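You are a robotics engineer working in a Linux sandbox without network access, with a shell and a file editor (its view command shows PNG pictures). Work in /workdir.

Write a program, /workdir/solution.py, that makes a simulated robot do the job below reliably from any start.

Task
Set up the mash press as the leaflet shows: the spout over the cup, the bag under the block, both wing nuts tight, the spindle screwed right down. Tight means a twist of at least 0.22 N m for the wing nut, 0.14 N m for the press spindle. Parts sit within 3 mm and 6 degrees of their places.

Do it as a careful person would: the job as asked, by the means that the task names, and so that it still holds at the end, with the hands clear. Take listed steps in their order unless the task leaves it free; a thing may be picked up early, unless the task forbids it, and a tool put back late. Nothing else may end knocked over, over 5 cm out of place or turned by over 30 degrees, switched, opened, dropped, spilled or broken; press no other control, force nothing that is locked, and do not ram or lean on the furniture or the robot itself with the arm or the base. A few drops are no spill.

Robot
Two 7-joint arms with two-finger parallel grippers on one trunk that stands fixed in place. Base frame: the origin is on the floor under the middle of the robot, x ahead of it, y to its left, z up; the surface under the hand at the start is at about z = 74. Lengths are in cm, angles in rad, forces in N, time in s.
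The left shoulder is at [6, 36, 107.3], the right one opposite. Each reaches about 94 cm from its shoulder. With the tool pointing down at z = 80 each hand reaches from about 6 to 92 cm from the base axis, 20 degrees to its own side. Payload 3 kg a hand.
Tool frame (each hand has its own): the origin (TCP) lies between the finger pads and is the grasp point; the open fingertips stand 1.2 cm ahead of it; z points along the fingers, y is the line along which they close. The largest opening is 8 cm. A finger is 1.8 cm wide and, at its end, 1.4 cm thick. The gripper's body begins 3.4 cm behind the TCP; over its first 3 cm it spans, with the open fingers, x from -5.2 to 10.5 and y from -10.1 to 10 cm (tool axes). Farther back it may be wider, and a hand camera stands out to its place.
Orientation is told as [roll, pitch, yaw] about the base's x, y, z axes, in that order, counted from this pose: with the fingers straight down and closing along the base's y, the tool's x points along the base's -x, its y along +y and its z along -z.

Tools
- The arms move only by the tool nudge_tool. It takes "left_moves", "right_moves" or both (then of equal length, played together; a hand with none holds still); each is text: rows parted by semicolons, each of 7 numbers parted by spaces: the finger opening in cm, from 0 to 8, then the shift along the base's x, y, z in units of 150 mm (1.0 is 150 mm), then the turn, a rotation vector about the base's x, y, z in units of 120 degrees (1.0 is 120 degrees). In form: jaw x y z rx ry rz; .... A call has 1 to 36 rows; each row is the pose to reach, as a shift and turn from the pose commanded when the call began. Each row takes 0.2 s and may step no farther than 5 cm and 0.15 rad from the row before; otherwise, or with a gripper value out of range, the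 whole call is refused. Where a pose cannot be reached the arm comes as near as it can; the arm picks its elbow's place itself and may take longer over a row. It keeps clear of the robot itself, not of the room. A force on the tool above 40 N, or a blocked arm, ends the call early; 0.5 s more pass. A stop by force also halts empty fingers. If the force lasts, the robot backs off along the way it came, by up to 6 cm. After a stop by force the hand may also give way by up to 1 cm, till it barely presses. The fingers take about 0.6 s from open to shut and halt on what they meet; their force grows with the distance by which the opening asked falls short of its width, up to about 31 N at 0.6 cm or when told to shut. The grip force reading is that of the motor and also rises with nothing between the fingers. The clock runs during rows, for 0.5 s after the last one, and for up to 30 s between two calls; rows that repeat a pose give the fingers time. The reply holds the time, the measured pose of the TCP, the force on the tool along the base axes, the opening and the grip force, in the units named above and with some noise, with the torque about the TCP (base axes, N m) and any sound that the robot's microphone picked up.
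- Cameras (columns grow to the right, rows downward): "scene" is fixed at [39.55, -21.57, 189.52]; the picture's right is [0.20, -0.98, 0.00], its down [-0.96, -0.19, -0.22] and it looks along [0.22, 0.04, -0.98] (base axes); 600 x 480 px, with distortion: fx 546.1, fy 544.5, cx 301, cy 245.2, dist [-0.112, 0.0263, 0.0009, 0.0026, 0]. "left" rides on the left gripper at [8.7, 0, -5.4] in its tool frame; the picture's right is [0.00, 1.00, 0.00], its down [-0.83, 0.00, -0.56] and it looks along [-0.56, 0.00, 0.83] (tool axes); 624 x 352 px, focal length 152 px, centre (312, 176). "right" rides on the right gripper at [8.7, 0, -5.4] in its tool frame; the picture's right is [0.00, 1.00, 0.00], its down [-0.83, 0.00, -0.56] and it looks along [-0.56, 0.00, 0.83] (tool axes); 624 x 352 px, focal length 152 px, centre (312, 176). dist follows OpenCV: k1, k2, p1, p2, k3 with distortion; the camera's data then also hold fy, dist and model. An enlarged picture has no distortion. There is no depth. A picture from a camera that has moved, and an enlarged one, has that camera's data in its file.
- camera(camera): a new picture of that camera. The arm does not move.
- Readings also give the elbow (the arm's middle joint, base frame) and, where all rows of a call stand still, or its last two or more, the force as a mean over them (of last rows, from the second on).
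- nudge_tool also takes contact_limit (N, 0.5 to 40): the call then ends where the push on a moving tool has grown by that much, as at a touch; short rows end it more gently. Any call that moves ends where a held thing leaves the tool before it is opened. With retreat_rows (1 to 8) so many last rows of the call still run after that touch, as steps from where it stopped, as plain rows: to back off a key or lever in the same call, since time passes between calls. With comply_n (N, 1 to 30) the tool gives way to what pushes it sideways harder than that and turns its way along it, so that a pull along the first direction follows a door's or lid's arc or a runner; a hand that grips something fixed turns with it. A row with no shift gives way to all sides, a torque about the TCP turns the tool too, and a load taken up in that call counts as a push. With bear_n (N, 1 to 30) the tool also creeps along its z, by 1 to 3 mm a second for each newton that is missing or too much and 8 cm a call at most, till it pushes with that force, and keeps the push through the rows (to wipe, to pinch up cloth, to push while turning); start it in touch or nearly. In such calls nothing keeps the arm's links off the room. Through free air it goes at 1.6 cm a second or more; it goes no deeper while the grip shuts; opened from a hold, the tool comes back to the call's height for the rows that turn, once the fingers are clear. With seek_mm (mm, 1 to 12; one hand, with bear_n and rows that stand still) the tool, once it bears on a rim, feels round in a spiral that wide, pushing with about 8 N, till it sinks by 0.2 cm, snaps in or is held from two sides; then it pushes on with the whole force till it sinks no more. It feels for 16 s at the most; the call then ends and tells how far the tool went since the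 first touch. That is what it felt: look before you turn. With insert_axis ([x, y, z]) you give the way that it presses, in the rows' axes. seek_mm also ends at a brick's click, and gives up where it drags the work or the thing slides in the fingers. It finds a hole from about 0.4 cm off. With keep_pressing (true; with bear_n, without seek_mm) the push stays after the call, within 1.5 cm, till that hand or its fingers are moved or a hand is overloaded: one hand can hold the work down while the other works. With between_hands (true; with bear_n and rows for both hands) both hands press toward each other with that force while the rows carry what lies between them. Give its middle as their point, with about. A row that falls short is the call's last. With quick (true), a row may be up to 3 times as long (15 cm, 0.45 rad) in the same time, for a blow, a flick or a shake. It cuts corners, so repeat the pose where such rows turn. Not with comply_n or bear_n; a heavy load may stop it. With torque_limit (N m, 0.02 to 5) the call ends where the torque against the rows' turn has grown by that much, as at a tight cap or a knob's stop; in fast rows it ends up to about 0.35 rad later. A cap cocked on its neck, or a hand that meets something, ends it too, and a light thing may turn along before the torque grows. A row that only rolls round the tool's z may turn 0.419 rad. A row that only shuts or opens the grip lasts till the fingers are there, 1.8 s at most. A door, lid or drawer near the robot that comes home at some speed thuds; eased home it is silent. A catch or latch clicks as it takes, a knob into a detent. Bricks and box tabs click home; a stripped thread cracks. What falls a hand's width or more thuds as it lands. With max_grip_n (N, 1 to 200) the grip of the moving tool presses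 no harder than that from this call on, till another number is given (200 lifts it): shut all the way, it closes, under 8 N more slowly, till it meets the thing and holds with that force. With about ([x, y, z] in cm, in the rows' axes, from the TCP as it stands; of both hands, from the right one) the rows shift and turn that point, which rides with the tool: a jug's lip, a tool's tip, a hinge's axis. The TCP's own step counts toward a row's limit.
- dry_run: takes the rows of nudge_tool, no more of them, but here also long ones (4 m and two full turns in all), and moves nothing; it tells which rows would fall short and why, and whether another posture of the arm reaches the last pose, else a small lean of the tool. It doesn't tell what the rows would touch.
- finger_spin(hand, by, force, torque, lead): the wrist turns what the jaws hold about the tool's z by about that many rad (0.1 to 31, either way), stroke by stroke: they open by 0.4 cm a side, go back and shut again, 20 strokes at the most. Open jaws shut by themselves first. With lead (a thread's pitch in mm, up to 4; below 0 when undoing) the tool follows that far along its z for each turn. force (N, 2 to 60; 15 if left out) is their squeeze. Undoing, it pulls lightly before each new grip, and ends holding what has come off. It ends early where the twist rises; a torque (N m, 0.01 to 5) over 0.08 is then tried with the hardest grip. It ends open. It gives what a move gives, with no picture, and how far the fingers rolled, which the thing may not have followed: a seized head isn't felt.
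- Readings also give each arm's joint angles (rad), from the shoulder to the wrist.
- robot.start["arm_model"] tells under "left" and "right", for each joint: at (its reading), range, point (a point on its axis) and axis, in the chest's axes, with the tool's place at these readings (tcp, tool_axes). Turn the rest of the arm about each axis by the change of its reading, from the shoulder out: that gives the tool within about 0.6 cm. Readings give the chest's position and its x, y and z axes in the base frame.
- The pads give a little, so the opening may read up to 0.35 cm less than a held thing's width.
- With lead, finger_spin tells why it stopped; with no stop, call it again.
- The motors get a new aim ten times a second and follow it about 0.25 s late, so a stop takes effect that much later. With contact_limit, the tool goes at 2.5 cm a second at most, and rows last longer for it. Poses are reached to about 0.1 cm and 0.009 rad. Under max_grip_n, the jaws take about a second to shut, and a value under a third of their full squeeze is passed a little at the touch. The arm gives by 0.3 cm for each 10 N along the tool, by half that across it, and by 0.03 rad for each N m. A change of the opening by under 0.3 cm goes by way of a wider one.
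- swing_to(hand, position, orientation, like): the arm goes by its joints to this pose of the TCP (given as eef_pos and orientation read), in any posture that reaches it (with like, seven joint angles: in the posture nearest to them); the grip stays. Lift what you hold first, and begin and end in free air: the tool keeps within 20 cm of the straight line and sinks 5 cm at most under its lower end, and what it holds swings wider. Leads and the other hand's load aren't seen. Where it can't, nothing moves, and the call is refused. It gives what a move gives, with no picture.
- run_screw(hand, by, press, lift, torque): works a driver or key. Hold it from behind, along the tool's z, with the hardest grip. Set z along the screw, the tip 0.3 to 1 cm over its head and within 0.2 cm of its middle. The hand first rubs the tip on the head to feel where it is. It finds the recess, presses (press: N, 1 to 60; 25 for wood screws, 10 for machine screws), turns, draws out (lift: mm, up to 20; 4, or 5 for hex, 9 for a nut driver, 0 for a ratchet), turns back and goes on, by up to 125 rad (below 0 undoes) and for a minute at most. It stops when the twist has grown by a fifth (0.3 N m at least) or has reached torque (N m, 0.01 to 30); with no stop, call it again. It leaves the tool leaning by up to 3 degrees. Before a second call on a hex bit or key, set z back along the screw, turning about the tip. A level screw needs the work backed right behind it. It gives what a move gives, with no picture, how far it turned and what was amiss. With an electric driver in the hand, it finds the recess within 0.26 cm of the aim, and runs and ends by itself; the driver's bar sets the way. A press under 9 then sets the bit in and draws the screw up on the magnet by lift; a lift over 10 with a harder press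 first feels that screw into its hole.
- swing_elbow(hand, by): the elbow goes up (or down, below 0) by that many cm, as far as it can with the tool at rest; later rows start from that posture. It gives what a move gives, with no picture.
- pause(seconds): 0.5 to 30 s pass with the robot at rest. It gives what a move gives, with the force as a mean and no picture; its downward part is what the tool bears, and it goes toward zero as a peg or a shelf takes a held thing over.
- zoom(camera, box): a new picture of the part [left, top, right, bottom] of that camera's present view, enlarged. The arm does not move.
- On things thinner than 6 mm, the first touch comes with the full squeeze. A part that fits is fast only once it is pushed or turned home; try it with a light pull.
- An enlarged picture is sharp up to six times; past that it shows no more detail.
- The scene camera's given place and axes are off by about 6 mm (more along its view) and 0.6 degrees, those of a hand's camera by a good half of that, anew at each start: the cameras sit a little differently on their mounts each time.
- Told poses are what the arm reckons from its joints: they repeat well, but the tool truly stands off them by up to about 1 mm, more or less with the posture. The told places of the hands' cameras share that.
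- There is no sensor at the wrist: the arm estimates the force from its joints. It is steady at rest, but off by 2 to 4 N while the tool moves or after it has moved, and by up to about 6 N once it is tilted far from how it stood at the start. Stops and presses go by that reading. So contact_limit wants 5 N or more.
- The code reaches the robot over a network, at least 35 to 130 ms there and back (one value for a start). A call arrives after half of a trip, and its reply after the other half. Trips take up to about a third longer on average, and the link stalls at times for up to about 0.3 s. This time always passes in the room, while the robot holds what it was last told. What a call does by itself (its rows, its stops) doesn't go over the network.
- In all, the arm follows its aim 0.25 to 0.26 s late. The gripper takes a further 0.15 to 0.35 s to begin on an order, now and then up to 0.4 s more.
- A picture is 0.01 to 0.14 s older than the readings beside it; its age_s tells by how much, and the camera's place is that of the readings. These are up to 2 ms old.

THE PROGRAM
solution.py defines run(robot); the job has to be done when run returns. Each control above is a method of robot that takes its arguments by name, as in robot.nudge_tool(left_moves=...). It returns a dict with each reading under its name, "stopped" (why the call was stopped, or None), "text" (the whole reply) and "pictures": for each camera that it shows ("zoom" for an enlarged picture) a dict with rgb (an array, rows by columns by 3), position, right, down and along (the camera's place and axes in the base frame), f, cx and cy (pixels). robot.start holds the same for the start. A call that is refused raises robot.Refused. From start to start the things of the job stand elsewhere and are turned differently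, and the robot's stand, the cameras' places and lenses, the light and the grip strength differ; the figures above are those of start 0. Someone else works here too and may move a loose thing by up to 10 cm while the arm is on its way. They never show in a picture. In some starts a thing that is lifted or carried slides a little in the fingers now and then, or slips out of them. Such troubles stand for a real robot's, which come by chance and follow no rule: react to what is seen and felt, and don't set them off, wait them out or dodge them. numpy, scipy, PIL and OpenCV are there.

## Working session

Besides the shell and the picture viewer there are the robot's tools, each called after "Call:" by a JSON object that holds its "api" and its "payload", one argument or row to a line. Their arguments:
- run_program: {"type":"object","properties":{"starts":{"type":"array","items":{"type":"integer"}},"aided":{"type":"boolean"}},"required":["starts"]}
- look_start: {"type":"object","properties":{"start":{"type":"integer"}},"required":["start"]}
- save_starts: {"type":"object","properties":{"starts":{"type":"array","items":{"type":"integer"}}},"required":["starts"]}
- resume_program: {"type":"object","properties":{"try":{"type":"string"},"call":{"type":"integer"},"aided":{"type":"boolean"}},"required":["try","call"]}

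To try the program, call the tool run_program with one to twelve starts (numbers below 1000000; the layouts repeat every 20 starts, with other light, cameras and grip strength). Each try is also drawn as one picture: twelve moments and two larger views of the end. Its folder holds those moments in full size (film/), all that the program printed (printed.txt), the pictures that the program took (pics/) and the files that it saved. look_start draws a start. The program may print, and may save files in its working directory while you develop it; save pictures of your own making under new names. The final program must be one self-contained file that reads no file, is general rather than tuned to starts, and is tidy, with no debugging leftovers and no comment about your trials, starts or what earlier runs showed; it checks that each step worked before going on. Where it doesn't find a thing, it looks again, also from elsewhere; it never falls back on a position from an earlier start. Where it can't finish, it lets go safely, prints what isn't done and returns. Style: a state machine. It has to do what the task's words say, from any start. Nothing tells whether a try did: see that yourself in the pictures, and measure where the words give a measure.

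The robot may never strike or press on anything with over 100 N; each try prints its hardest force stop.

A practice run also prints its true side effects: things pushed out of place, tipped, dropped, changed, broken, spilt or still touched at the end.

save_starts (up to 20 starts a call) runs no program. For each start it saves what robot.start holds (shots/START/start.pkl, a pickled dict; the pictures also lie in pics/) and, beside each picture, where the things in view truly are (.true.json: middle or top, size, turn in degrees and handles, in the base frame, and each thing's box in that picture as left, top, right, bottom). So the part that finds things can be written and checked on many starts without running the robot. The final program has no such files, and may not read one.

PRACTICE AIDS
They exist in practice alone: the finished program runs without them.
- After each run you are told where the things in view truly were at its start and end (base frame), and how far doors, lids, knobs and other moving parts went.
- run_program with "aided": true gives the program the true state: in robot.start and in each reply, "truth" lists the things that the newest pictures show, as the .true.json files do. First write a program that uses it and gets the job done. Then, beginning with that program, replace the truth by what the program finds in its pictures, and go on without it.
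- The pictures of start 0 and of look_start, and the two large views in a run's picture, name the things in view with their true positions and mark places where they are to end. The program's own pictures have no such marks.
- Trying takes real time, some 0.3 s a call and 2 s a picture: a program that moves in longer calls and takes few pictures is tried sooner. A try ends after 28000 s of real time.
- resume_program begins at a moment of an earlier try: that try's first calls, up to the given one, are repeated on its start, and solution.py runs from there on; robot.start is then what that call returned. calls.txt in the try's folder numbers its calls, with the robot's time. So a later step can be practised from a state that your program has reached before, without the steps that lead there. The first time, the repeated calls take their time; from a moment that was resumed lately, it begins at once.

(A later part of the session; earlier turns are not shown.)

```bash
cd /workdir; cat src/00_head.py src/10_geometry.py src/20_shapes.py src/25_things.py
```

```text
"""Sets up the mash press: cup, pan, barrel, bag, block, beam, two wing nuts, spindle.

The hand cameras find the parts by colour and outline. The right hand builds the press; a part
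that it cannot take directly is first set down nearer by either hand. Lengths are in cm, angles
in rad, forces in N, torques in N m. Poses are 4 x 4 matrices in the base frame.
"""
from dataclasses import dataclass, field, replace
from enum import Enum
from functools import lru_cache
from itertools import product

import cv2
import numpy as np
from scipy import ndimage
from scipy.spatial import cKDTree
from scipy.spatial.transform import Rotation

TABLE = 74.0
PI = np.pi
UP = np.array([0.0, 0.0, 1.0])


# ------------------------------------------------------------------------------------ geometry

def pose(x=0.0, y=0.0, z=0.0, turn=(0.0, 0.0, 0.0)):
    """A pose from a place and a rotation vector."""
    matrix = np.eye(4)
    matrix[:3, :3] = cv2.Rodrigues(np.array(turn, float))[0]
    matrix[:3, 3] = x, y, z
    return matrix


def yawed(yaw, x=0.0, y=0.0, z=0.0):
    return pose(x, y, z, (0.0, 0.0, yaw))


def inverse(matrix):
    return np.linalg.inv(matrix)


def carry(matrix, points):
    return np.asarray(points) @ matrix[:3, :3].T + matrix[:3, 3]


def unit(vectors):
    return vectors / (np.linalg.norm(vectors, axis=-1, keepdims=True) + 1e-9)


def cross(a, b):
    return np.array([a[1] * b[2] - a[2] * b[1], a[2] * b[0] - a[0] * b[2], a[0] * b[1] - a[1] * b[0]])


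def wrap(angle, period=2 * PI):
    return (angle + period / 2) % period - period / 2


def yaw_of(matrix):
    return np.arctan2(matrix[1, 0], matrix[0, 0])


def tilt_of(matrix):
    return np.arccos(np.clip(matrix[2, 2], -1, 1))


FINGERS_DOWN = np.diag([-1.0, 1.0, -1.0, 1.0])


def stance_at(x, y, z, yaw=0.0, pitch=0.0):
    """A stance is a tool pose as (x, y, z, yaw, lean about x, lean about y).

    Its yaw is not wrapped, as the wrist is not. A pitch leans it about the line of closing.
    """
    return np.array([x, y, z, yaw, -pitch * np.sin(yaw), pitch * np.cos(yaw)])


def tool_pose(stance):
    return pose(*stance[:3], (*stance[4:], 0.0)) @ yawed(stance[3]) @ FINGERS_DOWN


def stance_of(tool, near_yaw):
    """The stance of a tool pose, with the yaw that lies nearest to near_yaw."""
    turned = tool @ FINGERS_DOWN
    yaw = np.arctan2(turned[1, 0] - turned[0, 1], turned[0, 0] + turned[1, 1])
    lean = unit(np.array([-turned[1, 2], turned[0, 2]])) * tilt_of(turned)
    return np.array([*tool[:3, 3], near_yaw + wrap(yaw - near_yaw), *lean])


def lean_of(stance):
    return np.hypot(*stance[4:])


def between(stances, step, turn):
    """Stances along straight lines through the given ones, at most step and turn apart."""
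    rows = []
    for start, goal in zip(stances, stances[1:]):
        change = goal - start
        count = max(np.linalg.norm(change[:3]) / step, (abs(change[3]) + lean_of(change)) / turn, 1)
        rows += [start + change * share for share in spaced(0, 1, 1 / count)[1:]]
    return rows


def shifted(stance, x=0.0, y=0.0, z=0.0, yaw=0.0):
    return stance + (x, y, z, yaw, 0.0, 0.0)


def spaced(low, high, step):
    return np.linspace(low, high, max(2, int(np.ceil(abs(high - low) / step - 1e-6)) + 1))


def centred(low, high, step):
    """Middles of equal pieces of a stretch, none longer than step."""
    ends = spaced(low, high, step)
    return (ends[1:] + ends[:-1]) / 2


# -------------------------------------------------------------------------------------- shapes

SKIN = 0.004


class Prism:
    """A convex polygon, its corners counter-clockwise, drawn out along the z of its frame."""

    def __init__(self, corners, zs, colour=None, frame=np.eye(4)):
        corners = np.array(corners, float)
        middle = (corners.min(axis=0) + corners.max(axis=0)) / 2
        self.frame = frame @ pose(*middle, np.mean(zs))
        self.corners = corners - middle
        self.half = np.r_[self.corners.max(axis=0), np.ptp(zs) / 2]
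        self.sides = np.roll(corners, -1, axis=0) - corners
        outward = unit(self.sides)[:, ::-1] * (1, -1)
        self.normals = np.vstack([np.c_[outward, np.zeros(len(corners))], UP, -UP])
        self.offsets = np.r_[(outward * self.corners).sum(axis=1), self.half[2], self.half[2]]
        self.colour = colour

    def distance(self, points):
        return (self.normals @ points.T - self.offsets[:, None]).max(axis=0)

    def blocks(self, starts, ways):
        """Which of the stretches from starts to starts + ways pass through it."""
        rates = self.normals @ ways.T + 1e-9
        shares = (self.offsets[:, None] - SKIN - self.normals @ starts.T) / rates
        return (np.where(rates < 0, shares, 0).max(axis=0).clip(min=0)
                < np.where(rates > 0, shares, 1).min(axis=0).clip(max=1))

    def outline(self, eye, step):
        """Points on the edges, and the directions in which the edges run."""
        rise = 2 * self.half[2] * UP
        for corner, side in zip(self.corners, self.sides):
            low, side = np.r_[corner, -self.half[2]], np.r_[side, 0.0]
            for start, way in ((low, side), (low + rise, side), (low, rise)):
                shares = centred(0, 1, step / np.linalg.norm(way))
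                yield start + shares[:, None] * way, np.tile(way, (len(shares), 1))

    def skin(self, step):
        xs, ys, zs = (centred(-half, half, step) for half in self.half)
        ends = np.array(list(product(xs, ys, (-self.half[2], self.half[2]))))
        yield ends[self.distance(ends) < SKIN]
        for corner, side in zip(self.corners, self.sides):
            shares = centred(0, 1, step / np.linalg.norm(side))
            yield np.array([[*(corner + share * side), z] for share, z in product(shares, zs)])


def box(xs, ys, zs, colour=None):
    (x0, x1), (y0, y1) = xs, ys
    return Prism([(x0, y0), (x1, y0), (x1, y1), (x0, y1)], zs, colour)


class Tube:
    """A cylinder or cone along the z of its frame; hollow if it has a wall."""

    def __init__(self, radii, zs, colour=None, frame=np.eye(4), wall=None):
        self.frame = frame @ pose(z=np.mean(zs))
        self.radii = np.resize(radii, 2).astype(float)
        self.half = np.array([self.radii.max(), self.radii.max(), np.ptp(zs) / 2])
        self.slope = (self.radii[1] - self.radii[0]) / np.ptp(zs)
        self.colour, self.wall = colour, wall

    def radius(self, z):
        return np.interp(z, (-self.half[2], self.half[2]), self.radii)

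    def distance(self, points):
        radial = np.hypot(points[:, 0], points[:, 1]) - self.radius(points[:, 2])
        if self.wall:
            radial = np.abs(radial + self.wall / 2) - self.wall / 2
        return np.maximum(radial, np.abs(points[:, 2]) - self.half[2])

    def passage(self, starts, ways, inset):
        """Where the stretches enter and leave the endless cone, taken thinner by inset."""
        radius = self.radii.mean() - inset + self.slope * starts[:, 2]
        growth = self.slope * ways[:, 2]
        a = np.maximum(ways[:, 0] ** 2 + ways[:, 1] ** 2 - growth ** 2, 1e-6)
        b = starts[:, 0] * ways[:, 0] + starts[:, 1] * ways[:, 1] - radius * growth
        c = starts[:, 0] ** 2 + starts[:, 1] ** 2 - radius ** 2
        root = np.sqrt(np.maximum(b * b - a * c, 0))
        return (-b - root) / a, (-b + root) / a

    def blocks(self, starts, ways):
        rates = ways[:, 2] + 1e-9
        middle, spread = -starts[:, 2] / rates, (self.half[2] - SKIN) / np.abs(rates)
        enter, leave = self.passage(starts, ways, SKIN)
        first = np.maximum(middle - spread, enter).clip(min=0)
        last = np.minimum(middle + spread, leave).clip(max=1)
        if not self.wall:
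            return first < last
        enter, leave = self.passage(starts, ways, self.wall - SKIN)
        return (first < last) & ((first < enter) | (last > leave))

    @staticmethod
    def circle(radius, z, step):
        angles = centred(0, 2 * PI, min(step / radius, 0.7))
        cos, sin = np.cos(angles), np.sin(angles)
        return np.c_[radius * cos, radius * sin, z + 0 * cos], np.c_[-sin, cos, 0 * cos]

    def outline(self, eye, step):
        low, high = -self.half[2], self.half[2]
        for z, inset in product((low, high), {0, self.wall or 0}):
            yield self.circle(self.radius(z) - inset, z, step)
        cosine = (self.radii.mean() + self.slope * eye[2]) / np.hypot(*eye[:2])
        if abs(cosine) < 1:
            zs = centred(low, high, step)
            for angle in np.arctan2(eye[1], eye[0]) + np.arccos(cosine) * np.array([-1, 1]):
                out = np.array([np.cos(angle), np.sin(angle), 0.0])
                yield (self.radius(zs)[:, None] * out + zs[:, None] * UP,
                       np.tile(self.slope * out + UP, (len(zs), 1)))

    def skin(self, step):
        low, high = -self.half[2], self.half[2]
        for z, inset in product(centred(low, high, step), {0, self.wall or 0}):
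            yield self.circle(self.radius(z) - inset, z, step)[0]
        for z in (low, high):
            for inset in centred(0, self.wall or self.radius(z), step):
                yield self.circle(self.radius(z) - inset, z, step)[0]


def placed(pieces, place=np.eye(4)):
    """Solids: pieces with the frames that they have where their thing stands."""
    return [(piece, place @ piece.frame) for piece in pieces]


def distance(solids, points):
    """Signed distance of the points from the nearest solid; a little short off its corners."""
    flat = points.reshape(-1, 3)
    nearest = np.full(len(flat), 99.0)
    for piece, frame in solids:
        nearest = np.minimum(nearest, piece.distance((flat - frame[:3, 3]) @ frame[:3, :3]))
    return nearest.reshape(points.shape[:-1])


def hidden(solids, points, eye):
    """Which points the solids hide from the eye."""
    blocked = np.zeros(len(points), bool)
    for piece, frame in solids:
        starts = (points - frame[:3, 3]) @ frame[:3, :3]
        blocked |= piece.blocks(starts, (eye - points) @ frame[:3, :3])
    return blocked


def outline(solids, eye, step):
    """Points on the edges and contours of the solids, and the directions in which these run."""
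    points, ways = [], []
    for piece, frame in solids:
        for run, along in piece.outline((eye - frame[:3, 3]) @ frame[:3, :3], step):
            points.append(carry(frame, run))
            ways.append(unit(along) @ frame[:3, :3].T)
    return np.concatenate(points), np.concatenate(ways)


def skin(pieces, step):
    """Points on a thing's surface, with the colour of each."""
    runs = [(carry(piece.frame, run), piece.colour) for piece in pieces for run in piece.skin(step)]
    points = np.concatenate([run for run, _ in runs])
    colours = np.concatenate([[colour] * len(run) for run, colour in runs])
    outer = distance(placed(pieces), points) > -SKIN
    return points[outer], colours[outer]


# -------------------------------------------------------------------------------------- things
# Each thing has its origin at the middle of its foot and stands as it does in the finished
# press, whose cup lies towards -x and whose posts stand along y.

BED = 4.5
SHOULDER = 16.0
STUD_TIP = 19.55
POST = 7.8
RING = -10.0

PRESS = [
    box((-6.4, 6.4), (-10.0, 10.0), (0.6, BED), "walnut"),
    box((-6.4, 6.4), (-12.1, 12.1), (0.0, 0.6), "walnut"),
    box((-13.5, -6.4), (-3.9, 3.9), (0.0, 0.6), "walnut"),
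    Tube(2.7, (0.6, 1.1), None, pose(RING), wall=0.45),
    *[Tube(0.35, (BED, 5.2), None, pose(x, y)) for x, y in product((-4.2, 4.2), repeat=2)],
    *[Tube(0.8, (BED, SHOULDER), None, pose(y=y)) for y in (-POST, POST)],
    *[Tube(0.4, (SHOULDER, STUD_TIP), None, pose(y=y)) for y in (-POST, POST)],
]
CUP = [Tube((2.1, 2.4), (0.0, 3.6), "blue", wall=0.2), Tube(2.0, (0.0, 0.25), "blue")]
PAN = [
    Tube(5.5, (0.0, 1.75), "white", wall=0.36),
    Tube(5.55, (1.75, 2.0), "navy", wall=0.46),
    Tube(5.2, (0.0, 0.3), "white"),
    Tube(2.89, (0.3, 1.0), "white"),
    Tube(0.55, (5.4, 8.9), "white", pose(z=0.83, turn=(0, -PI / 2, 0))),
]
BARREL = [Tube(3.5, (0.0, 6.6), "steel", wall=0.3)]
BAG = [Tube((2.35, 2.85), (0.0, 0.9), "cream"), Tube(2.85, (0.9, 3.9), "cream"),
       Tube((2.85, 2.55), (3.9, 5.1), "cream")]
BLOCK = [Tube(3.1, (0.0, 2.2), "pine"), Tube(1.4, (2.2, 3.6), "brass")]
BEAM = [
    box((-1.8, 1.8), (-9.8, 9.8), (0.0, 2.0), "pine"),
    Tube(1.5, (2.0, 2.8), "brass", wall=0.8),
    *[Tube(0.45, (2.0, 2.01), None, pose(y=y)) for y in (-POST, POST)],
]
WING = [(0.75, 0.2), (1.35, 0.45), (2.1, 1.7), (1.95, 2.35), (1.35, 2.35), (0.75, 1.2)]
NUT = [
    Tube(0.95, (0.0, 1.2), "brass", wall=0.5),
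    *[Prism(WING, (-0.18, 0.18), "brass", yawed(yaw) @ pose(turn=(PI / 2, 0, 0))) for yaw in (0, PI)],
]
SPINDLE = [Tube(0.5, (0.1, 3.2), "steel"), Tube(0.58, (3.2, 8.42), "steel"),
           Tube(2.37, (8.42, 9.98), "red")]

LEAFLET = [Prism([(0.0, 0.0), (15.2, 0.0), (15.2, 26.4)], (-21.0, 21.0), "paper",
                 pose(turn=(PI / 2, 0, 0)))]
HOLDER = [box((-3.5, 3.5), (-3.5, 3.5), (0.0, 3.6), "pine")]
STONES = [[Tube(5.2, (0.0, 2.6), colour, wall=2.2), Tube(1.1, (0.0, 5.0))]
          for colour in ("chalk", "clay")]


def gripper(opening):
    """The hand in its tool frame: two fingers of three pieces each, then its body and camera."""
    finger = (0.0, 1.4, (-0.5, 1.2)), (0.2, 2.1, (-1.6, -0.5)), (0.8, 2.6, (-3.4, -1.6))
    return [
        *[box((-0.9, 0.9), sorted(side * (opening / 2 + y) for y in (inner, outer)), zs)
          for side, (inner, outer, zs) in product((-1, 1), finger)],
        box((-2.2, 2.2), (-10.2, 10.2), (-6.0, -3.4)),
        box((-3.2, 3.2), (-10.2, 10.2), (-10.4, -6.0)),
        box((-5.2, -2.9), (-1.6, 1.6), (-8.2, -3.8)),
        box((3.2, 9.0), (-1.3, 1.3), (-10.4, -7.0)),
        box((7.0, 10.9), (-1.3, 1.3), (-8.1, -4.5)),
    ]


@dataclass(eq=False)
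class Hold:
    """A way to grip a thing: the pads close along the x of this frame, at its origin."""
    frame: np.ndarray
    width: float
    opening: float
    force: float = 200.0
    seats: bool = True          # whether the thing can go to its seat in this hold
    skews: tuple = (0.0,)       # turns of the fingers that the thing follows as they shut
    back: float = 0.0           # how far the pads stay short of the origin
    floor: float = 0.0          # the height above the table that the fingertips stay over
    risk: float = 0.0

    def __post_init__(self):
        self.gripper = gripper(self.opening)


def all_round(height, *figures, **options):
    return [Hold(yawed(yaw, z=height), *figures, **options) for yaw in np.arange(12) * PI / 12]


# How far a thing may shift along and turn about x, y and z while its outline is fitted.
FIXED = (0.0, 0.0, 0.0, 0.0, 0.0, 0.0)
SLIDING = (3.0, 3.0, 0.0, 0.0, 0.0, 0.0)
ON_TABLE = (3.0, 3.0, 0.0, 0.0, 0.0, 1.0)


@dataclass
class Kind:
    """A kind of thing: its shape, what it is found by and how it is held."""
    pieces: list
    mark: object                # a piece whose colour stands out
    period: float = 0.0         # the turn about its z within which it is looked for; 0 if round
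    holds: list = ()
    rests: tuple = (np.eye(4),)  # the ways in which it can lie on the table

    def __post_init__(self):
        self.size = max(2 * piece.half.max() for piece in self.pieces)
        self.skin, self.colours = skin(self.pieces, min(self.size / 9, 1.2))
        self.cloud = np.concatenate([skin(self.pieces, 0.6)[0],
                                     outline(placed(self.pieces), np.full(3, 99.0), 0.4)[0]])
        self.marked = [self.mark, *(piece for piece in self.pieces if piece.colour == self.mark.colour)]
        step = max(self.size / 14, 0.25)
        runs = map(spaced, self.skin.min(axis=0) - 1, self.skin.max(axis=0) + 1, [step] * 3)
        around = np.array(list(product(*runs)))
        gaps = distance(placed(self.marked), around)
        self.halo = around[(gaps > 0.35) & (gaps < 0.35 + step)]
        self.halo_and_skin = np.vstack([self.halo, self.skin])

    def period_at(self, place):
        return self.period if abs(place[2, 2]) > 0.995 else 2 * PI

    def yaws(self, place):
        """The turns about the vertical to try for a thing that is tilted like this place."""
        period = self.period_at(place)
        return centred(-period / 2, period / 2, min(0.2, 1.2 / self.size)) if period else [0.0]


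def lying(pieces, tilt, spin=0.0):
    """The pose of a thing that rests on the table, tipped over about x by tilt."""
    tipped = pose(turn=(tilt, 0, 0)) @ yawed(spin)
    return pose(z=-carry(tipped, skin(pieces, 0.1)[0])[:, 2].min()) @ tipped


KINDS = {
    "press": Kind(PRESS, box((-6.4, 6.4), (-10.0, 10.0), (BED - 0.6, BED), "walnut"), 2 * PI),
    "leaflet": Kind(LEAFLET, box((0.0, 0.9), (-21.0, 21.0), (0.0, 0.6), "paper"), 0.4),
    "new stone": Kind(STONES[0], STONES[0][0]),
    "old stone": Kind(STONES[1], STONES[1][0]),
    "holder": Kind(HOLDER, HOLDER[0], PI / 2),
    "cup": Kind(CUP, Tube(2.2, (2.0, 3.6), "blue"), 0, all_round(2.7, 4.64, 6.4, 12)),
    "pan": Kind(PAN, PAN[1], 2 * PI, [
        Hold(yawed(yaw) @ pose(-5.32, z=1.8), 0.38, 1.5, risk=0.15 * abs(yaw))
        for yaw in spaced(-PI, PI, PI / 9)[1:] if abs(yaw) > 0.1]),
    "barrel": Kind(BARREL, Tube(3.0, (6.0, 6.6), "dark"), 0, all_round(5.6, 7.0, 8.0)),
    "bag": Kind(BAG, Tube(2.7, (4.0, 5.2), "cream"), 0, all_round(4.4, 5.6, 7.6, 6)),
    "block": Kind(BLOCK, Tube(3.1, (1.6, 2.2), "pine"), 0,
                  all_round(3.65, 2.73, 4.5, floor=2.2) + all_round(1.9, 6.15, 7.6, seats=False)),
    "beam": Kind(BEAM, BEAM[0], PI, [
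        Hold(pose(z=1.6), 3.57, 5.4),
        *[Hold(pose(y=y, z=1.6), 3.57, 5.4, seats=False) for y in (-3.5, 3.5)]]),
    "nut": Kind(NUT, Tube(0.95, (0.6, 1.4), "brass"), PI, [
        Hold(yawed(PI / 2, z=1.5), 1.8, 3.8),
        *[Hold(yawed(PI / 2 + yaw, z=1.5), 1.8, 4.4, seats=False) for yaw in (-0.4, 0.4)],
        Hold(pose(z=2.0), 4.15, 5.8, seats=False, skews=(0.0, -0.15, 0.15))]),
    "spindle": Kind(SPINDLE, SPINDLE[2], 0, [
        Hold(pose(z=9.2), 4.55, 6.8),
        *[Hold(yawed(spin, z=9.2), 4.55, 6.4, seats=False, skews=(0.0, -0.2, 0.2), risk=0.3)
          for spin in (-0.3, 0.3)],
        *[Hold(yawed(spin, z=z), 1.25, 3.2, seats=False, skews=(0.0, -0.3, 0.3, -0.55, 0.55))
          for z, spin in product((2.2, 4.2, 6.2), (0.0, -0.3, 0.3))],
        *[Hold(pose(z=9.2, turn=(0, PI / 2, 0)), 1.56, 3.8, seats=False, skews=(0.0, -0.3, 0.3),
               back=back, risk=0.4) for back in (2.0, 2.4)]],
        (pose(z=0.63, turn=(np.radians(80), 0, 0)),)),
}
```

```bash
cd /workdir; cat src/30_view.py src/40_arm.py
```

```text
# -------------------------------------------------------------------------------------- vision

# Redness, yellowness and lightness against the table's grey: usual values and their spread.
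COLOURS = {
    "blue": ((-0.65, -0.40, -0.5), (0.30, 0.16, 0.9)),
    "navy": ((-0.05, -0.22, -0.2), (0.07, 0.09, 0.6)),
    "red": ((0.90, 0.03, -0.5), (0.28, 0.12, 0.9)),
    "brass": ((0.26, 0.90, -0.3), (0.12, 0.30, 0.9)),
    "pine": ((0.20, 0.33, -0.1), (0.06, 0.09, 0.7)),
    "walnut": ((0.30, 0.17, -0.5), (0.10, 0.08, 0.6)),
    "cream": ((0.05, 0.14, 0.1), (0.04, 0.045, 0.45)),
    "white": ((0.01, 0.02, 0.35), (0.05, 0.06, 0.35)),
    "steel": ((0.00, -0.01, -0.5), (0.05, 0.06, 0.6)),
    "dark": ((0.00, -0.01, -1.3), (0.07, 0.07, 0.45)),
    "paper": ((0.01, 0.005, 0.42), (0.04, 0.04, 0.14)),
    "chalk": ((0.04, 0.075, 0.38), (0.035, 0.04, 0.17)),
    "clay": ((0.20, 0.18, -0.1), (0.05, 0.05, 0.5)),
}


def sample(image, pixels):
    """Values of an image between its pixels; 0 outside."""
    flat = pixels.reshape(-1, 2).astype(np.float32).clip(-1e4, 1e4)
    padded = np.resize(flat, (len(flat) // 1024 + 1, 1024, 2))
    values = cv2.remap(image, padded, None, cv2.INTER_LINEAR).reshape(-1, *image.shape[2:])
    return values[:len(flat)].reshape(*pixels.shape[:-1], *image.shape[2:])


class View:
    """One picture of a hand camera."""

    def __init__(self, picture, hand):
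        self.hand, self.tool = hand, hand.tool
        self.fingers = placed(gripper(hand.width)[:7], self.tool)
        self.rgb = picture["rgb"]
        self.focal = picture["f"]
        self.centre = np.array([picture["cx"], picture["cy"]]) - 0.5
        axes = np.array([picture[name] for name in ("right", "down", "along")]).T
        self.told = pose(*picture["position"], Rotation.from_matrix(axes).as_rotvec())

    @property
    def camera(self):
        return self.told @ self.hand.mount

    def project(self, points, camera=None):
        camera = self.camera if camera is None else camera
        local = (points - camera[:3, 3]) @ camera[:3, :3]
        return self.centre + self.focal * local[..., :2] / np.maximum(local[..., 2:], 0.01)

    def scale(self, point):
        """Pixels for each cm at that point."""
        return self.focal / max((point - self.camera[:3, 3]) @ self.camera[:3, 2], 1.0)

    def sees(self, points, screens=()):
        pixels = self.project(points)
        inside = np.all((pixels > 3) & (pixels < np.array(self.rgb.shape[1::-1]) - 4), axis=-1)
        inside[inside] = ~hidden([*screens, *self.fingers], points[inside], self.camera[:3, 3])
        return inside

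    @lru_cache(12)
    def tones(self):
        logs = np.log(cv2.GaussianBlur(np.float32(self.rgb), (0, 0), 0.8) / self.hand.white + 0.05)
        tones = logs @ np.array([[1, 0, 1 / 3], [-1, 1, 1 / 3], [0, -1, 1 / 3]])
        return np.float16(np.minimum(tones, (9.0, 9.0, 0.45)))

    @lru_cache(24)
    def likeness(self, colour):
        """How well each pixel fits the colour, from 0 to 1."""
        usual, spread = np.float32(COLOURS[colour])
        misfit = (((self.tones() - usual) / spread) ** 2).sum(axis=-1)
        return np.exp(-(misfit / 4) ** 2)

    @lru_cache(20)
    def edges(self, blur):
        """The direction and the strength of the change at each pixel."""
        rgb = np.float32(self.rgb)
        level = cv2.GaussianBlur(rgb.mean(axis=2), (0, 0), 5 * blur) + 25
        slopes = np.gradient(cv2.GaussianBlur(rgb, (0, 0), blur * 0.9), axis=(0, 1))
        dy, dx = np.array(slopes) * (blur / level)[..., None]
        return np.dstack([(dx * dx - dy * dy).mean(2), (2 * dx * dy).mean(2)])

    def contrast(self, pixels, normals, blur):
        """How strongly the picture changes across, and not along, lines with these normals."""
        tensor = sample(self.edges(round(blur * 2) / 2), pixels)
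        x, y = normals[..., 0], normals[..., 1]
        return np.sqrt(np.maximum(tensor[..., 0] * (x * x - y * y) + tensor[..., 1] * 2 * x * y, 0))


def sureness(contrast):
    return contrast ** 2 / (contrast ** 2 + 0.025 ** 2)


class Trace:
    """The outline that a thing would have in a view, and the edges found near it."""

    def __init__(self, view, kind, place, screens):
        self.view = view
        solids = placed(kind.pieces, place)
        self.scale = view.scale((place @ kind.mark.frame)[:3, 3])
        self.blur = max(1.0, 0.035 * self.scale)
        points, ways = outline(solids, view.camera[:3, 3], kind.size / 28)
        seen = view.sees(points, [*solids, *screens])
        points, ways = points[seen], ways[seen]
        self.points = carry(inverse(place), points)
        self.pixels = view.project(points)
        self.normals = unit(view.project(points + 0.01 * ways) - self.pixels)[:, ::-1] * (1, -1)

    def agreement(self, shifts=np.zeros((1, 2)), blur=1.0):
        """The share of the outline that lies on edges, for each shift of it in the picture."""
        pixels = self.pixels + shifts[:, None]
        return sureness(self.view.contrast(pixels, self.normals, blur * self.blur)).mean(axis=1)

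    def slide(self, slack):
        """Shifts the whole outline by up to slack cm to where it fits best."""
        for blur in (2.0, 1.0):
            run = spaced(-slack * self.scale, slack * self.scale, blur * self.blur)
            shifts = np.array(list(product(run, run)))
            self.pixels = self.pixels + shifts[np.argmax(self.agreement(shifts, blur))]
            slack = 2.5 * self.blur / self.scale

    def snap(self, reach):
        """Moves each point to the clearest edge within reach cm across the outline."""
        reach = max(reach * self.scale, 1.8 * self.blur)
        run = spaced(-reach, reach, self.blur / 2)
        pixels = self.pixels[:, None] + run[:, None] * self.normals[:, None]
        profile = self.view.contrast(pixels, self.normals[:, None], self.blur)
        before, middle, after = profile[:, :-2], profile[:, 1:-1], profile[:, 2:]
        merit = np.where((middle >= before) & (middle > after), middle, 0)
        best = np.argmax(merit * np.exp(-(run[1:-1] / reach) ** 2), axis=1)[:, None]
        before, middle, after, merit = (np.take_along_axis(values, best, 1)[:, 0]
                                        for values in (before, middle, after, merit))
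        between = (after - before) / np.maximum(4 * middle - 2 * before - 2 * after, 1e-9)
        across = run[1:-1][best[:, 0]] + between.clip(-0.5, 0.5) * (run[1] - run[0])
        self.pixels = self.pixels + across[:, None] * self.normals
        self.weights = sureness(merit)

    def misfit(self, place, mount):
        pixels = self.view.project(carry(place, self.points), self.view.told @ mount)
        return ((pixels - self.pixels) * self.normals).sum(axis=1) / self.blur


def traces(views, kind, place, screens):
    found = [Trace(view, kind, place, screens) for view in views]
    return [trace for trace in found if len(trace.points) >= 12]


def refine(views, kind, start, screens=(), slack=0.5, play=ON_TABLE, frame=None, mount_of=None):
    """Fits a thing's outline to the pictures and returns its pose.

    play tells how far it may shift along and turn about the axes of frame. With mount_of, the
    seat of that hand's camera is fitted along with it.
    """
    frame = pose(*start[:3, 3]) if frame is None else frame
    spread = np.r_[play, np.array([0.4, 0.4, 0.4, 0.008, 0.008, 0.008]) * bool(mount_of)]
    free = np.flatnonzero(spread)
    prior, values = 1 / spread[free] ** 2, np.zeros(12)
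    if mount_of:
        values[6:] = *mount_of.mount[:3, 3], *cv2.Rodrigues(mount_of.mount[:3, :3])[0][:, 0]
    held = inverse(frame) @ start

    def place_at(values):
        return frame @ pose(*values[:3], values[3:6]) @ held

    def misfits(values):
        place, mount = place_at(values), pose(*values[6:9], values[9:])
        return np.concatenate([
            trace.misfit(place, mount if trace.view.hand is mount_of else trace.view.hand.mount)
            for trace in found])

    for reach in (0.3, 0.2, 0.1, 0.1):
        found = traces(views, kind, place_at(values), screens)
        if not found:
            break
        for trace in found:
            if slack:
                trace.slide(slack)
            trace.snap(reach)
        slack = 0
        trust = np.concatenate([trace.weights * 60 / (len(trace.points) + 40) for trace in found])
        misfit = rest = misfits(values)
        slopes = np.array([(misfits(values + 1e-5 * np.eye(12)[k]) - misfit) / 1e-5 for k in free])
        for softness in (3.0, 1.5, 0.7):
            weighted = slopes * trust / (1 + (rest / (softness + 3 * np.median(abs(rest)))) ** 2)
            change = np.linalg.solve(weighted @ slopes.T + np.diag(prior),
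                                     weighted @ misfit + prior * values[free])
            rest = misfit - change @ slopes
        values[free] -= change
        if mount_of:
            mount_of.mount = pose(*values[6:9], values[9:])
    return place_at(values)


def colour_match(views, kind, place, screens=()):
    """The share of a thing's visible surface that has its colours, each colour counting alike."""
    points = carry(place, kind.skin)
    solids = [*placed(kind.pieces, place), *screens]
    shares = {colour: [] for colour in kind.colours if colour}
    for view in views:
        seen, pixels = view.sees(points, solids), view.project(points)
        for colour, values in shares.items():
            values.extend(sample(view.likeness(colour), pixels[seen & (kind.colours == colour)]))
    return np.mean([np.mean(values) for values in shares.values() if values] or [0.0])


def spill(views, kind, place, screens):
    """How much of a thing's marking colour shows just outside its outline."""
    points, values = carry(place, kind.halo), [0.0]
    for view in views:
        eye = view.camera[:3, 3]
        beside = ~hidden(placed(kind.marked, place), eye + 4 * (points - eye), eye)
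        pixels = view.project(points[beside & view.sees(points, screens)])
        values.extend(sample(view.likeness(kind.mark.colour), pixels))
    return np.mean(values)


def edge_match(views, kind, place, screens, slack=0.0):
    """The share of a thing's outline that lies on edges, if it may be off by slack cm."""
    shares, counts = [0.0], [1]
    for trace in traces(views, kind, place, screens):
        run = np.unique(np.linspace(-slack, slack, 5)) * trace.scale
        shares.append(trace.agreement(np.array(list(product(run, run)))).max())
        counts.append(len(trace.points))
    return np.average(shares, weights=counts)


def belief(views, kind, place, screens=()):
    """How well a thing at this place explains the pictures, from 0 to 1."""
    scene = views, kind, place, screens
    return np.sqrt(edge_match(*scene) * colour_match(*scene)) * (1 - spill(*scene))


def likeliest(views, kind, places, screens, slack):
    """The one of these rough places that suits the pictures best."""
    return max(places, key=lambda place: edge_match(views, kind, place, screens, slack)
               * (colour_match(views, kind, place, screens) + 0.3))


CELL = 0.4
GRID = np.stack(np.meshgrid(np.arange(28, 102, CELL), np.arange(-104, 44, CELL), indexing="ij"), -1)


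def from_above(views, colour, height, screens=()):
    """For each view: how the colour lies in the plane at that height; NaN where it is unseen."""
    points = np.dstack([GRID, np.full(GRID.shape[:2], TABLE + height)]).reshape(-1, 3)
    maps = []
    for view in views:
        values = sample(view.likeness(colour), view.project(points))
        maps.append(np.where(view.sees(points), values, np.nan).reshape(GRID.shape[:2]))
    taken = distance(screens, points).reshape(GRID.shape[:2]) < 0.3
    return np.where(taken, np.nan, maps)


def turns(kind, rest):
    """The poses that a thing can have when it rests so with its mark over the origin."""
    middle = (rest @ kind.mark.frame)[:3, 3]
    return [yawed(yaw) @ pose(*-middle[:2]) @ rest for yaw in kind.yaws(rest)]


def guesses(views, kind, rest, screens):
    """Lists of poses, one for each spot where the kind's mark shows on the table."""
    height = (rest @ kind.mark.frame)[2, 3]
    maps = from_above(views, kind.mark.colour, height, screens)
    shown = (np.nansum(maps, axis=0) + 0.03) / (np.isfinite(maps).sum(axis=0) + 0.3)
    count = int(np.linalg.norm(kind.mark.half) / CELL) + 5
    run = np.arange(-count, count + 1) * CELL
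    patch = np.stack(np.meshgrid(run, run, [height], indexing="ij"), -1)[:, :, 0]
    places, merits = turns(kind, rest), []
    for place in places:
        gap = distance(placed([kind.mark], place), patch)
        inside, around = gap < 0.1, (gap < 1.7) & (distance(placed(kind.marked, place), patch) > 0.7)
        kernel = inside / inside.sum() - 0.7 * around / around.sum()
        merits.append(cv2.filter2D(shown, -1, kernel, borderType=cv2.BORDER_CONSTANT))
    merits = np.array(merits)
    best = merits.max(axis=0)
    peaks = (best == ndimage.maximum_filter(best, 9)) & (best > max(0.08, 0.3 * best.max()))
    lists = []
    for i, j in sorted(np.argwhere(peaks), key=lambda cell: -best[tuple(cell)]):
        taken = [solid for earlier in lists for solid in placed([kind.mark], earlier[0])]
        if len(lists) < 8 and distance(taken, np.r_[GRID[i, j], TABLE + height]) > 1.5:
            lists.append([pose(*GRID[i, j], TABLE) @ places[k] for k in np.argsort(-merits[:, i, j])
                          if merits[k, i, j] > 0.8 * best[i, j]])
    return lists


def search(views, kind, screens=(), rests=None):
    """Where such a thing may lie on the table: (belief, pose) pairs, the best first."""
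    results = []
    for rest in kind.rests if rests is None else rests:
        for places in guesses(views, kind, rest, screens):
            spot = (places[0] @ kind.mark.frame)[:3, 3]
            near = sorted((view for view in views if view.sees(spot[None], screens)[0]),
                          key=lambda view: -view.scale(spot))[:4]
            if colour_match(near, kind, places[0], screens) < 0.15:
                continue
            for slack in (0.45, 0.0):
                place = likeliest(near[:3], kind, places, (), slack)
                place = refine(near, kind, place, screens, slack * (1 + 0.1 * kind.size))
                shift = pose(*(place @ kind.mark.frame)[:2, 3] - (places[0] @ kind.mark.frame)[:2, 3])
                places = [place] + [shift @ other for other in places]
            results.append((belief(near, kind, place, screens), place))
    return sorted(results, key=lambda result: -result[0])


def table_grey(views):
    """The colour in which a hand's camera shows the table."""
    points = np.array(list(product(range(40, 82), range(-50, 20), [TABLE])))
    return np.median(np.concatenate(
        [sample(view.rgb, view.project(points[view.sees(points)])) for view in views]), axis=0)


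# ---------------------------------------------------------------------------------------- arms

UPPER_ARM, FOREARM, FOREARM_KINK = 32.66, 39.28, 0.211
WRIST_BACK, WRIST_ASIDE, WRIST_MIDDLE = 20.7, 8.8, 0.785
GIRTHS = np.array([4.6, 4.8, 4.8, 5.2, 5.3, 5.2, 5.0, 5.8, 6.5])


class Link:
    """The robot and its newest readings."""

    def __init__(self, robot):
        self.robot, self.reply = robot, robot.start

    def call(self, control, **arguments):
        try:
            self.reply = getattr(self.robot, control)(**arguments)
        except self.robot.Refused as refusal:
            print(f"{control} was refused: {refusal}")
            self.reply = dict(self.reply, stopped="refused")
        return self.reply


class Hand:
    """One arm with its gripper and camera."""

    def __init__(self, link, side):
        self.link, self.side = link, side
        self.sign = 1 if side == "right" else -1
        start = link.robot.start
        self.shoulder = np.add(start["arm_model"][side]["point"][0], start["chest position"])
        self.jaw = min(8.0, self.width)
        self.aim = self.stance          # the stance last commanded, from which rows are counted
        self.mount = np.eye(4)
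        self.white = None
        self.lens = View(start["pictures"][side], self)

    def reading(self, name):
        return np.array(self.link.reply[f"{self.side}_{name}"], float)

    @property
    def width(self):
        return float(self.reading("gripper_width"))

    @property
    def tool(self):
        turn = Rotation.from_euler("xyz", self.reading("orientation")).as_rotvec()
        return pose(*self.reading("eef_pos"), turn) @ FINGERS_DOWN

    @property
    def stance(self):
        tool = self.tool
        return stance_of(tool, self.bearing(tool) - self.sign * self.reading("joint angles")[6])

    def bearing(self, tool):
        return np.arctan2(*(tool[:3, 3] - self.shoulder)[1::-1])

    def stance_for(self, tool):
        """The stance of a tool pose whose yaw lies well within the wrist's range."""
        return stance_of(tool, self.bearing(tool) + WRIST_MIDDLE * self.sign)

    def posture(self, stance):
        """With the elbow up: the joints' ease (below 0: out of range), and the middles of GIRTHS."""
        tool = tool_pose(stance)
        fingers = tool[:3, 2]
        back = tool[:3, 3] - WRIST_BACK * fingers
        hinge = unit(cross(UP, back - self.shoulder))
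        for _ in range(4):
            outward = unit(cross(fingers, hinge))
            wrist = back - WRIST_ASIDE * outward
            reach = np.linalg.norm(wrist - self.shoulder)
            ahead = (wrist - self.shoulder) / reach
            left = unit(cross(UP, ahead))
            cosine = (FOREARM ** 2 + reach ** 2 - UPPER_ARM ** 2) / (2 * FOREARM * reach)
            dip = np.arccos(min(cosine, 1.0)) + FOREARM_KINK
            forearm = np.cos(dip) * ahead - np.sin(dip) * cross(ahead, left)
            normal = cross(forearm, fingers)
            hinge = unit(0.3 * hinge + 0.7 * unit(normal * np.sign(normal @ left) + 0.02 * left))
        twist = np.arccos(min(hinge @ left, 1.0))
        bend = np.arctan2(normal @ hinge, forearm @ fingers)
        roll = stance[3] - self.bearing(tool)
        roll += wrap(np.arctan2(-tool[:3, 0] @ hinge, -tool[:3, 0] @ outward) - roll)
        ease = min((UPPER_ARM + FOREARM - reach) / 6, (reach - 23) / 8, bend + 0.4, 1.1 - twist,
                   2.75 - abs(roll - WRIST_MIDDLE * self.sign))
        links = [wrist - length * forearm + aside * hinge
                 for length, aside in ((0, 0), (0, 4), (0, 8), (8, 7), (16, 4), (24, 0))]
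        return ease, np.array([back + 6 * fingers, back, (back + wrist) / 2, *links])

    def play(self, stances, **options):
        """Sends the stances as rows, in as many calls as it takes; tells why it stopped early."""
        for first in range(0, len(stances), 36):
            start, rows = tool_pose(self.aim), []
            for stance in stances[first:first + 36]:
                goal = tool_pose(stance)
                turn = Rotation.from_matrix(goal[:3, :3] @ start[:3, :3].T).as_rotvec()
                row = [self.jaw, *(goal - start)[:3, 3] / 15.0, *turn / np.radians(120)]
                rows.append(" ".join(f"{value:.5f}" for value in row))
            reply = self.link.call("nudge_tool", **{f"{self.side}_moves": ";".join(rows)}, **options)
            if reply["stopped"] or not self.is_at(stance, 0.5):
                self.aim = self.stance
            else:
                self.aim = stance + 0.3 * (self.stance - stance)
            if reply["stopped"]:
                return reply["stopped"]
        return None

    def move(self, *stances, step=4.0, **options):
        """Goes through the stances in straight lines."""
        return self.play(between([self.aim, *stances], step, 0.13) + [stances[-1]], **options)

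    def lift_elbow(self):
        """Brings the elbow back over the line from shoulder to wrist, as posture() takes it to be."""
        tool = self.tool
        sideways = unit(cross(UP, carry(tool, -WRIST_BACK * UP) - self.shoulder))
        if abs((self.reading("elbow") - self.shoulder) @ sideways) > 9:
            self.link.call("swing_elbow", hand=self.side, by=20)

    def is_at(self, stance, within=0.3):
        error = self.stance - stance
        return np.linalg.norm(error[:3]) < within and np.abs(error[3:]).max() < 0.04

    def set_jaw(self, jaw, **options):
        self.jaw = jaw
        self.play([self.aim], **options)

    def holds(self, hold):
        return abs(self.width - hold.width) < min(0.55, 0.6 * hold.width)

    def roll_to(self, stance, **options):
        """Turns the upright tool about its own axis, which may go in longer steps."""
        return self.play(between([self.aim, stance], 1.0, 0.35), **options)

    def twist(self):
        """The torque with which a gripped screw resists tightening, as a mean of readings at rest."""
        readings = [self.reading("ft_torque")[2]]
        while len(readings) < 4 and np.mean(readings) > 0.3:
            self.link.call("pause", seconds=0.5)
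            readings.append(self.reading("ft_torque")[2])
        return np.mean(readings)

    def look(self, points=None):
        """A picture, enlarged so that it just holds the points; without points, a wide one."""
        size = np.array(self.lens.rgb.shape[1::-1])
        middle, share = size * (0.5, 0.3125), 0.625
        if points is not None:
            pixels = self.lens.project(carry(self.lens.tool @ inverse(self.tool), points)).clip(0, size)
            low, high = pixels.min(axis=0), pixels.max(axis=0)
            share = np.clip(((high - low + 24) / size).max(), 0.25, 1.0)
            middle = ((low + high) / 2).clip(size * share / 2, size * (1 - share / 2))
        corners = np.rint([middle - size * share / 2, middle + size * share / 2])
        reply = self.link.robot.zoom(camera=self.side, box=[int(value) for value in corners.ravel()])
        return View(reply["pictures"]["zoom"], self)
```

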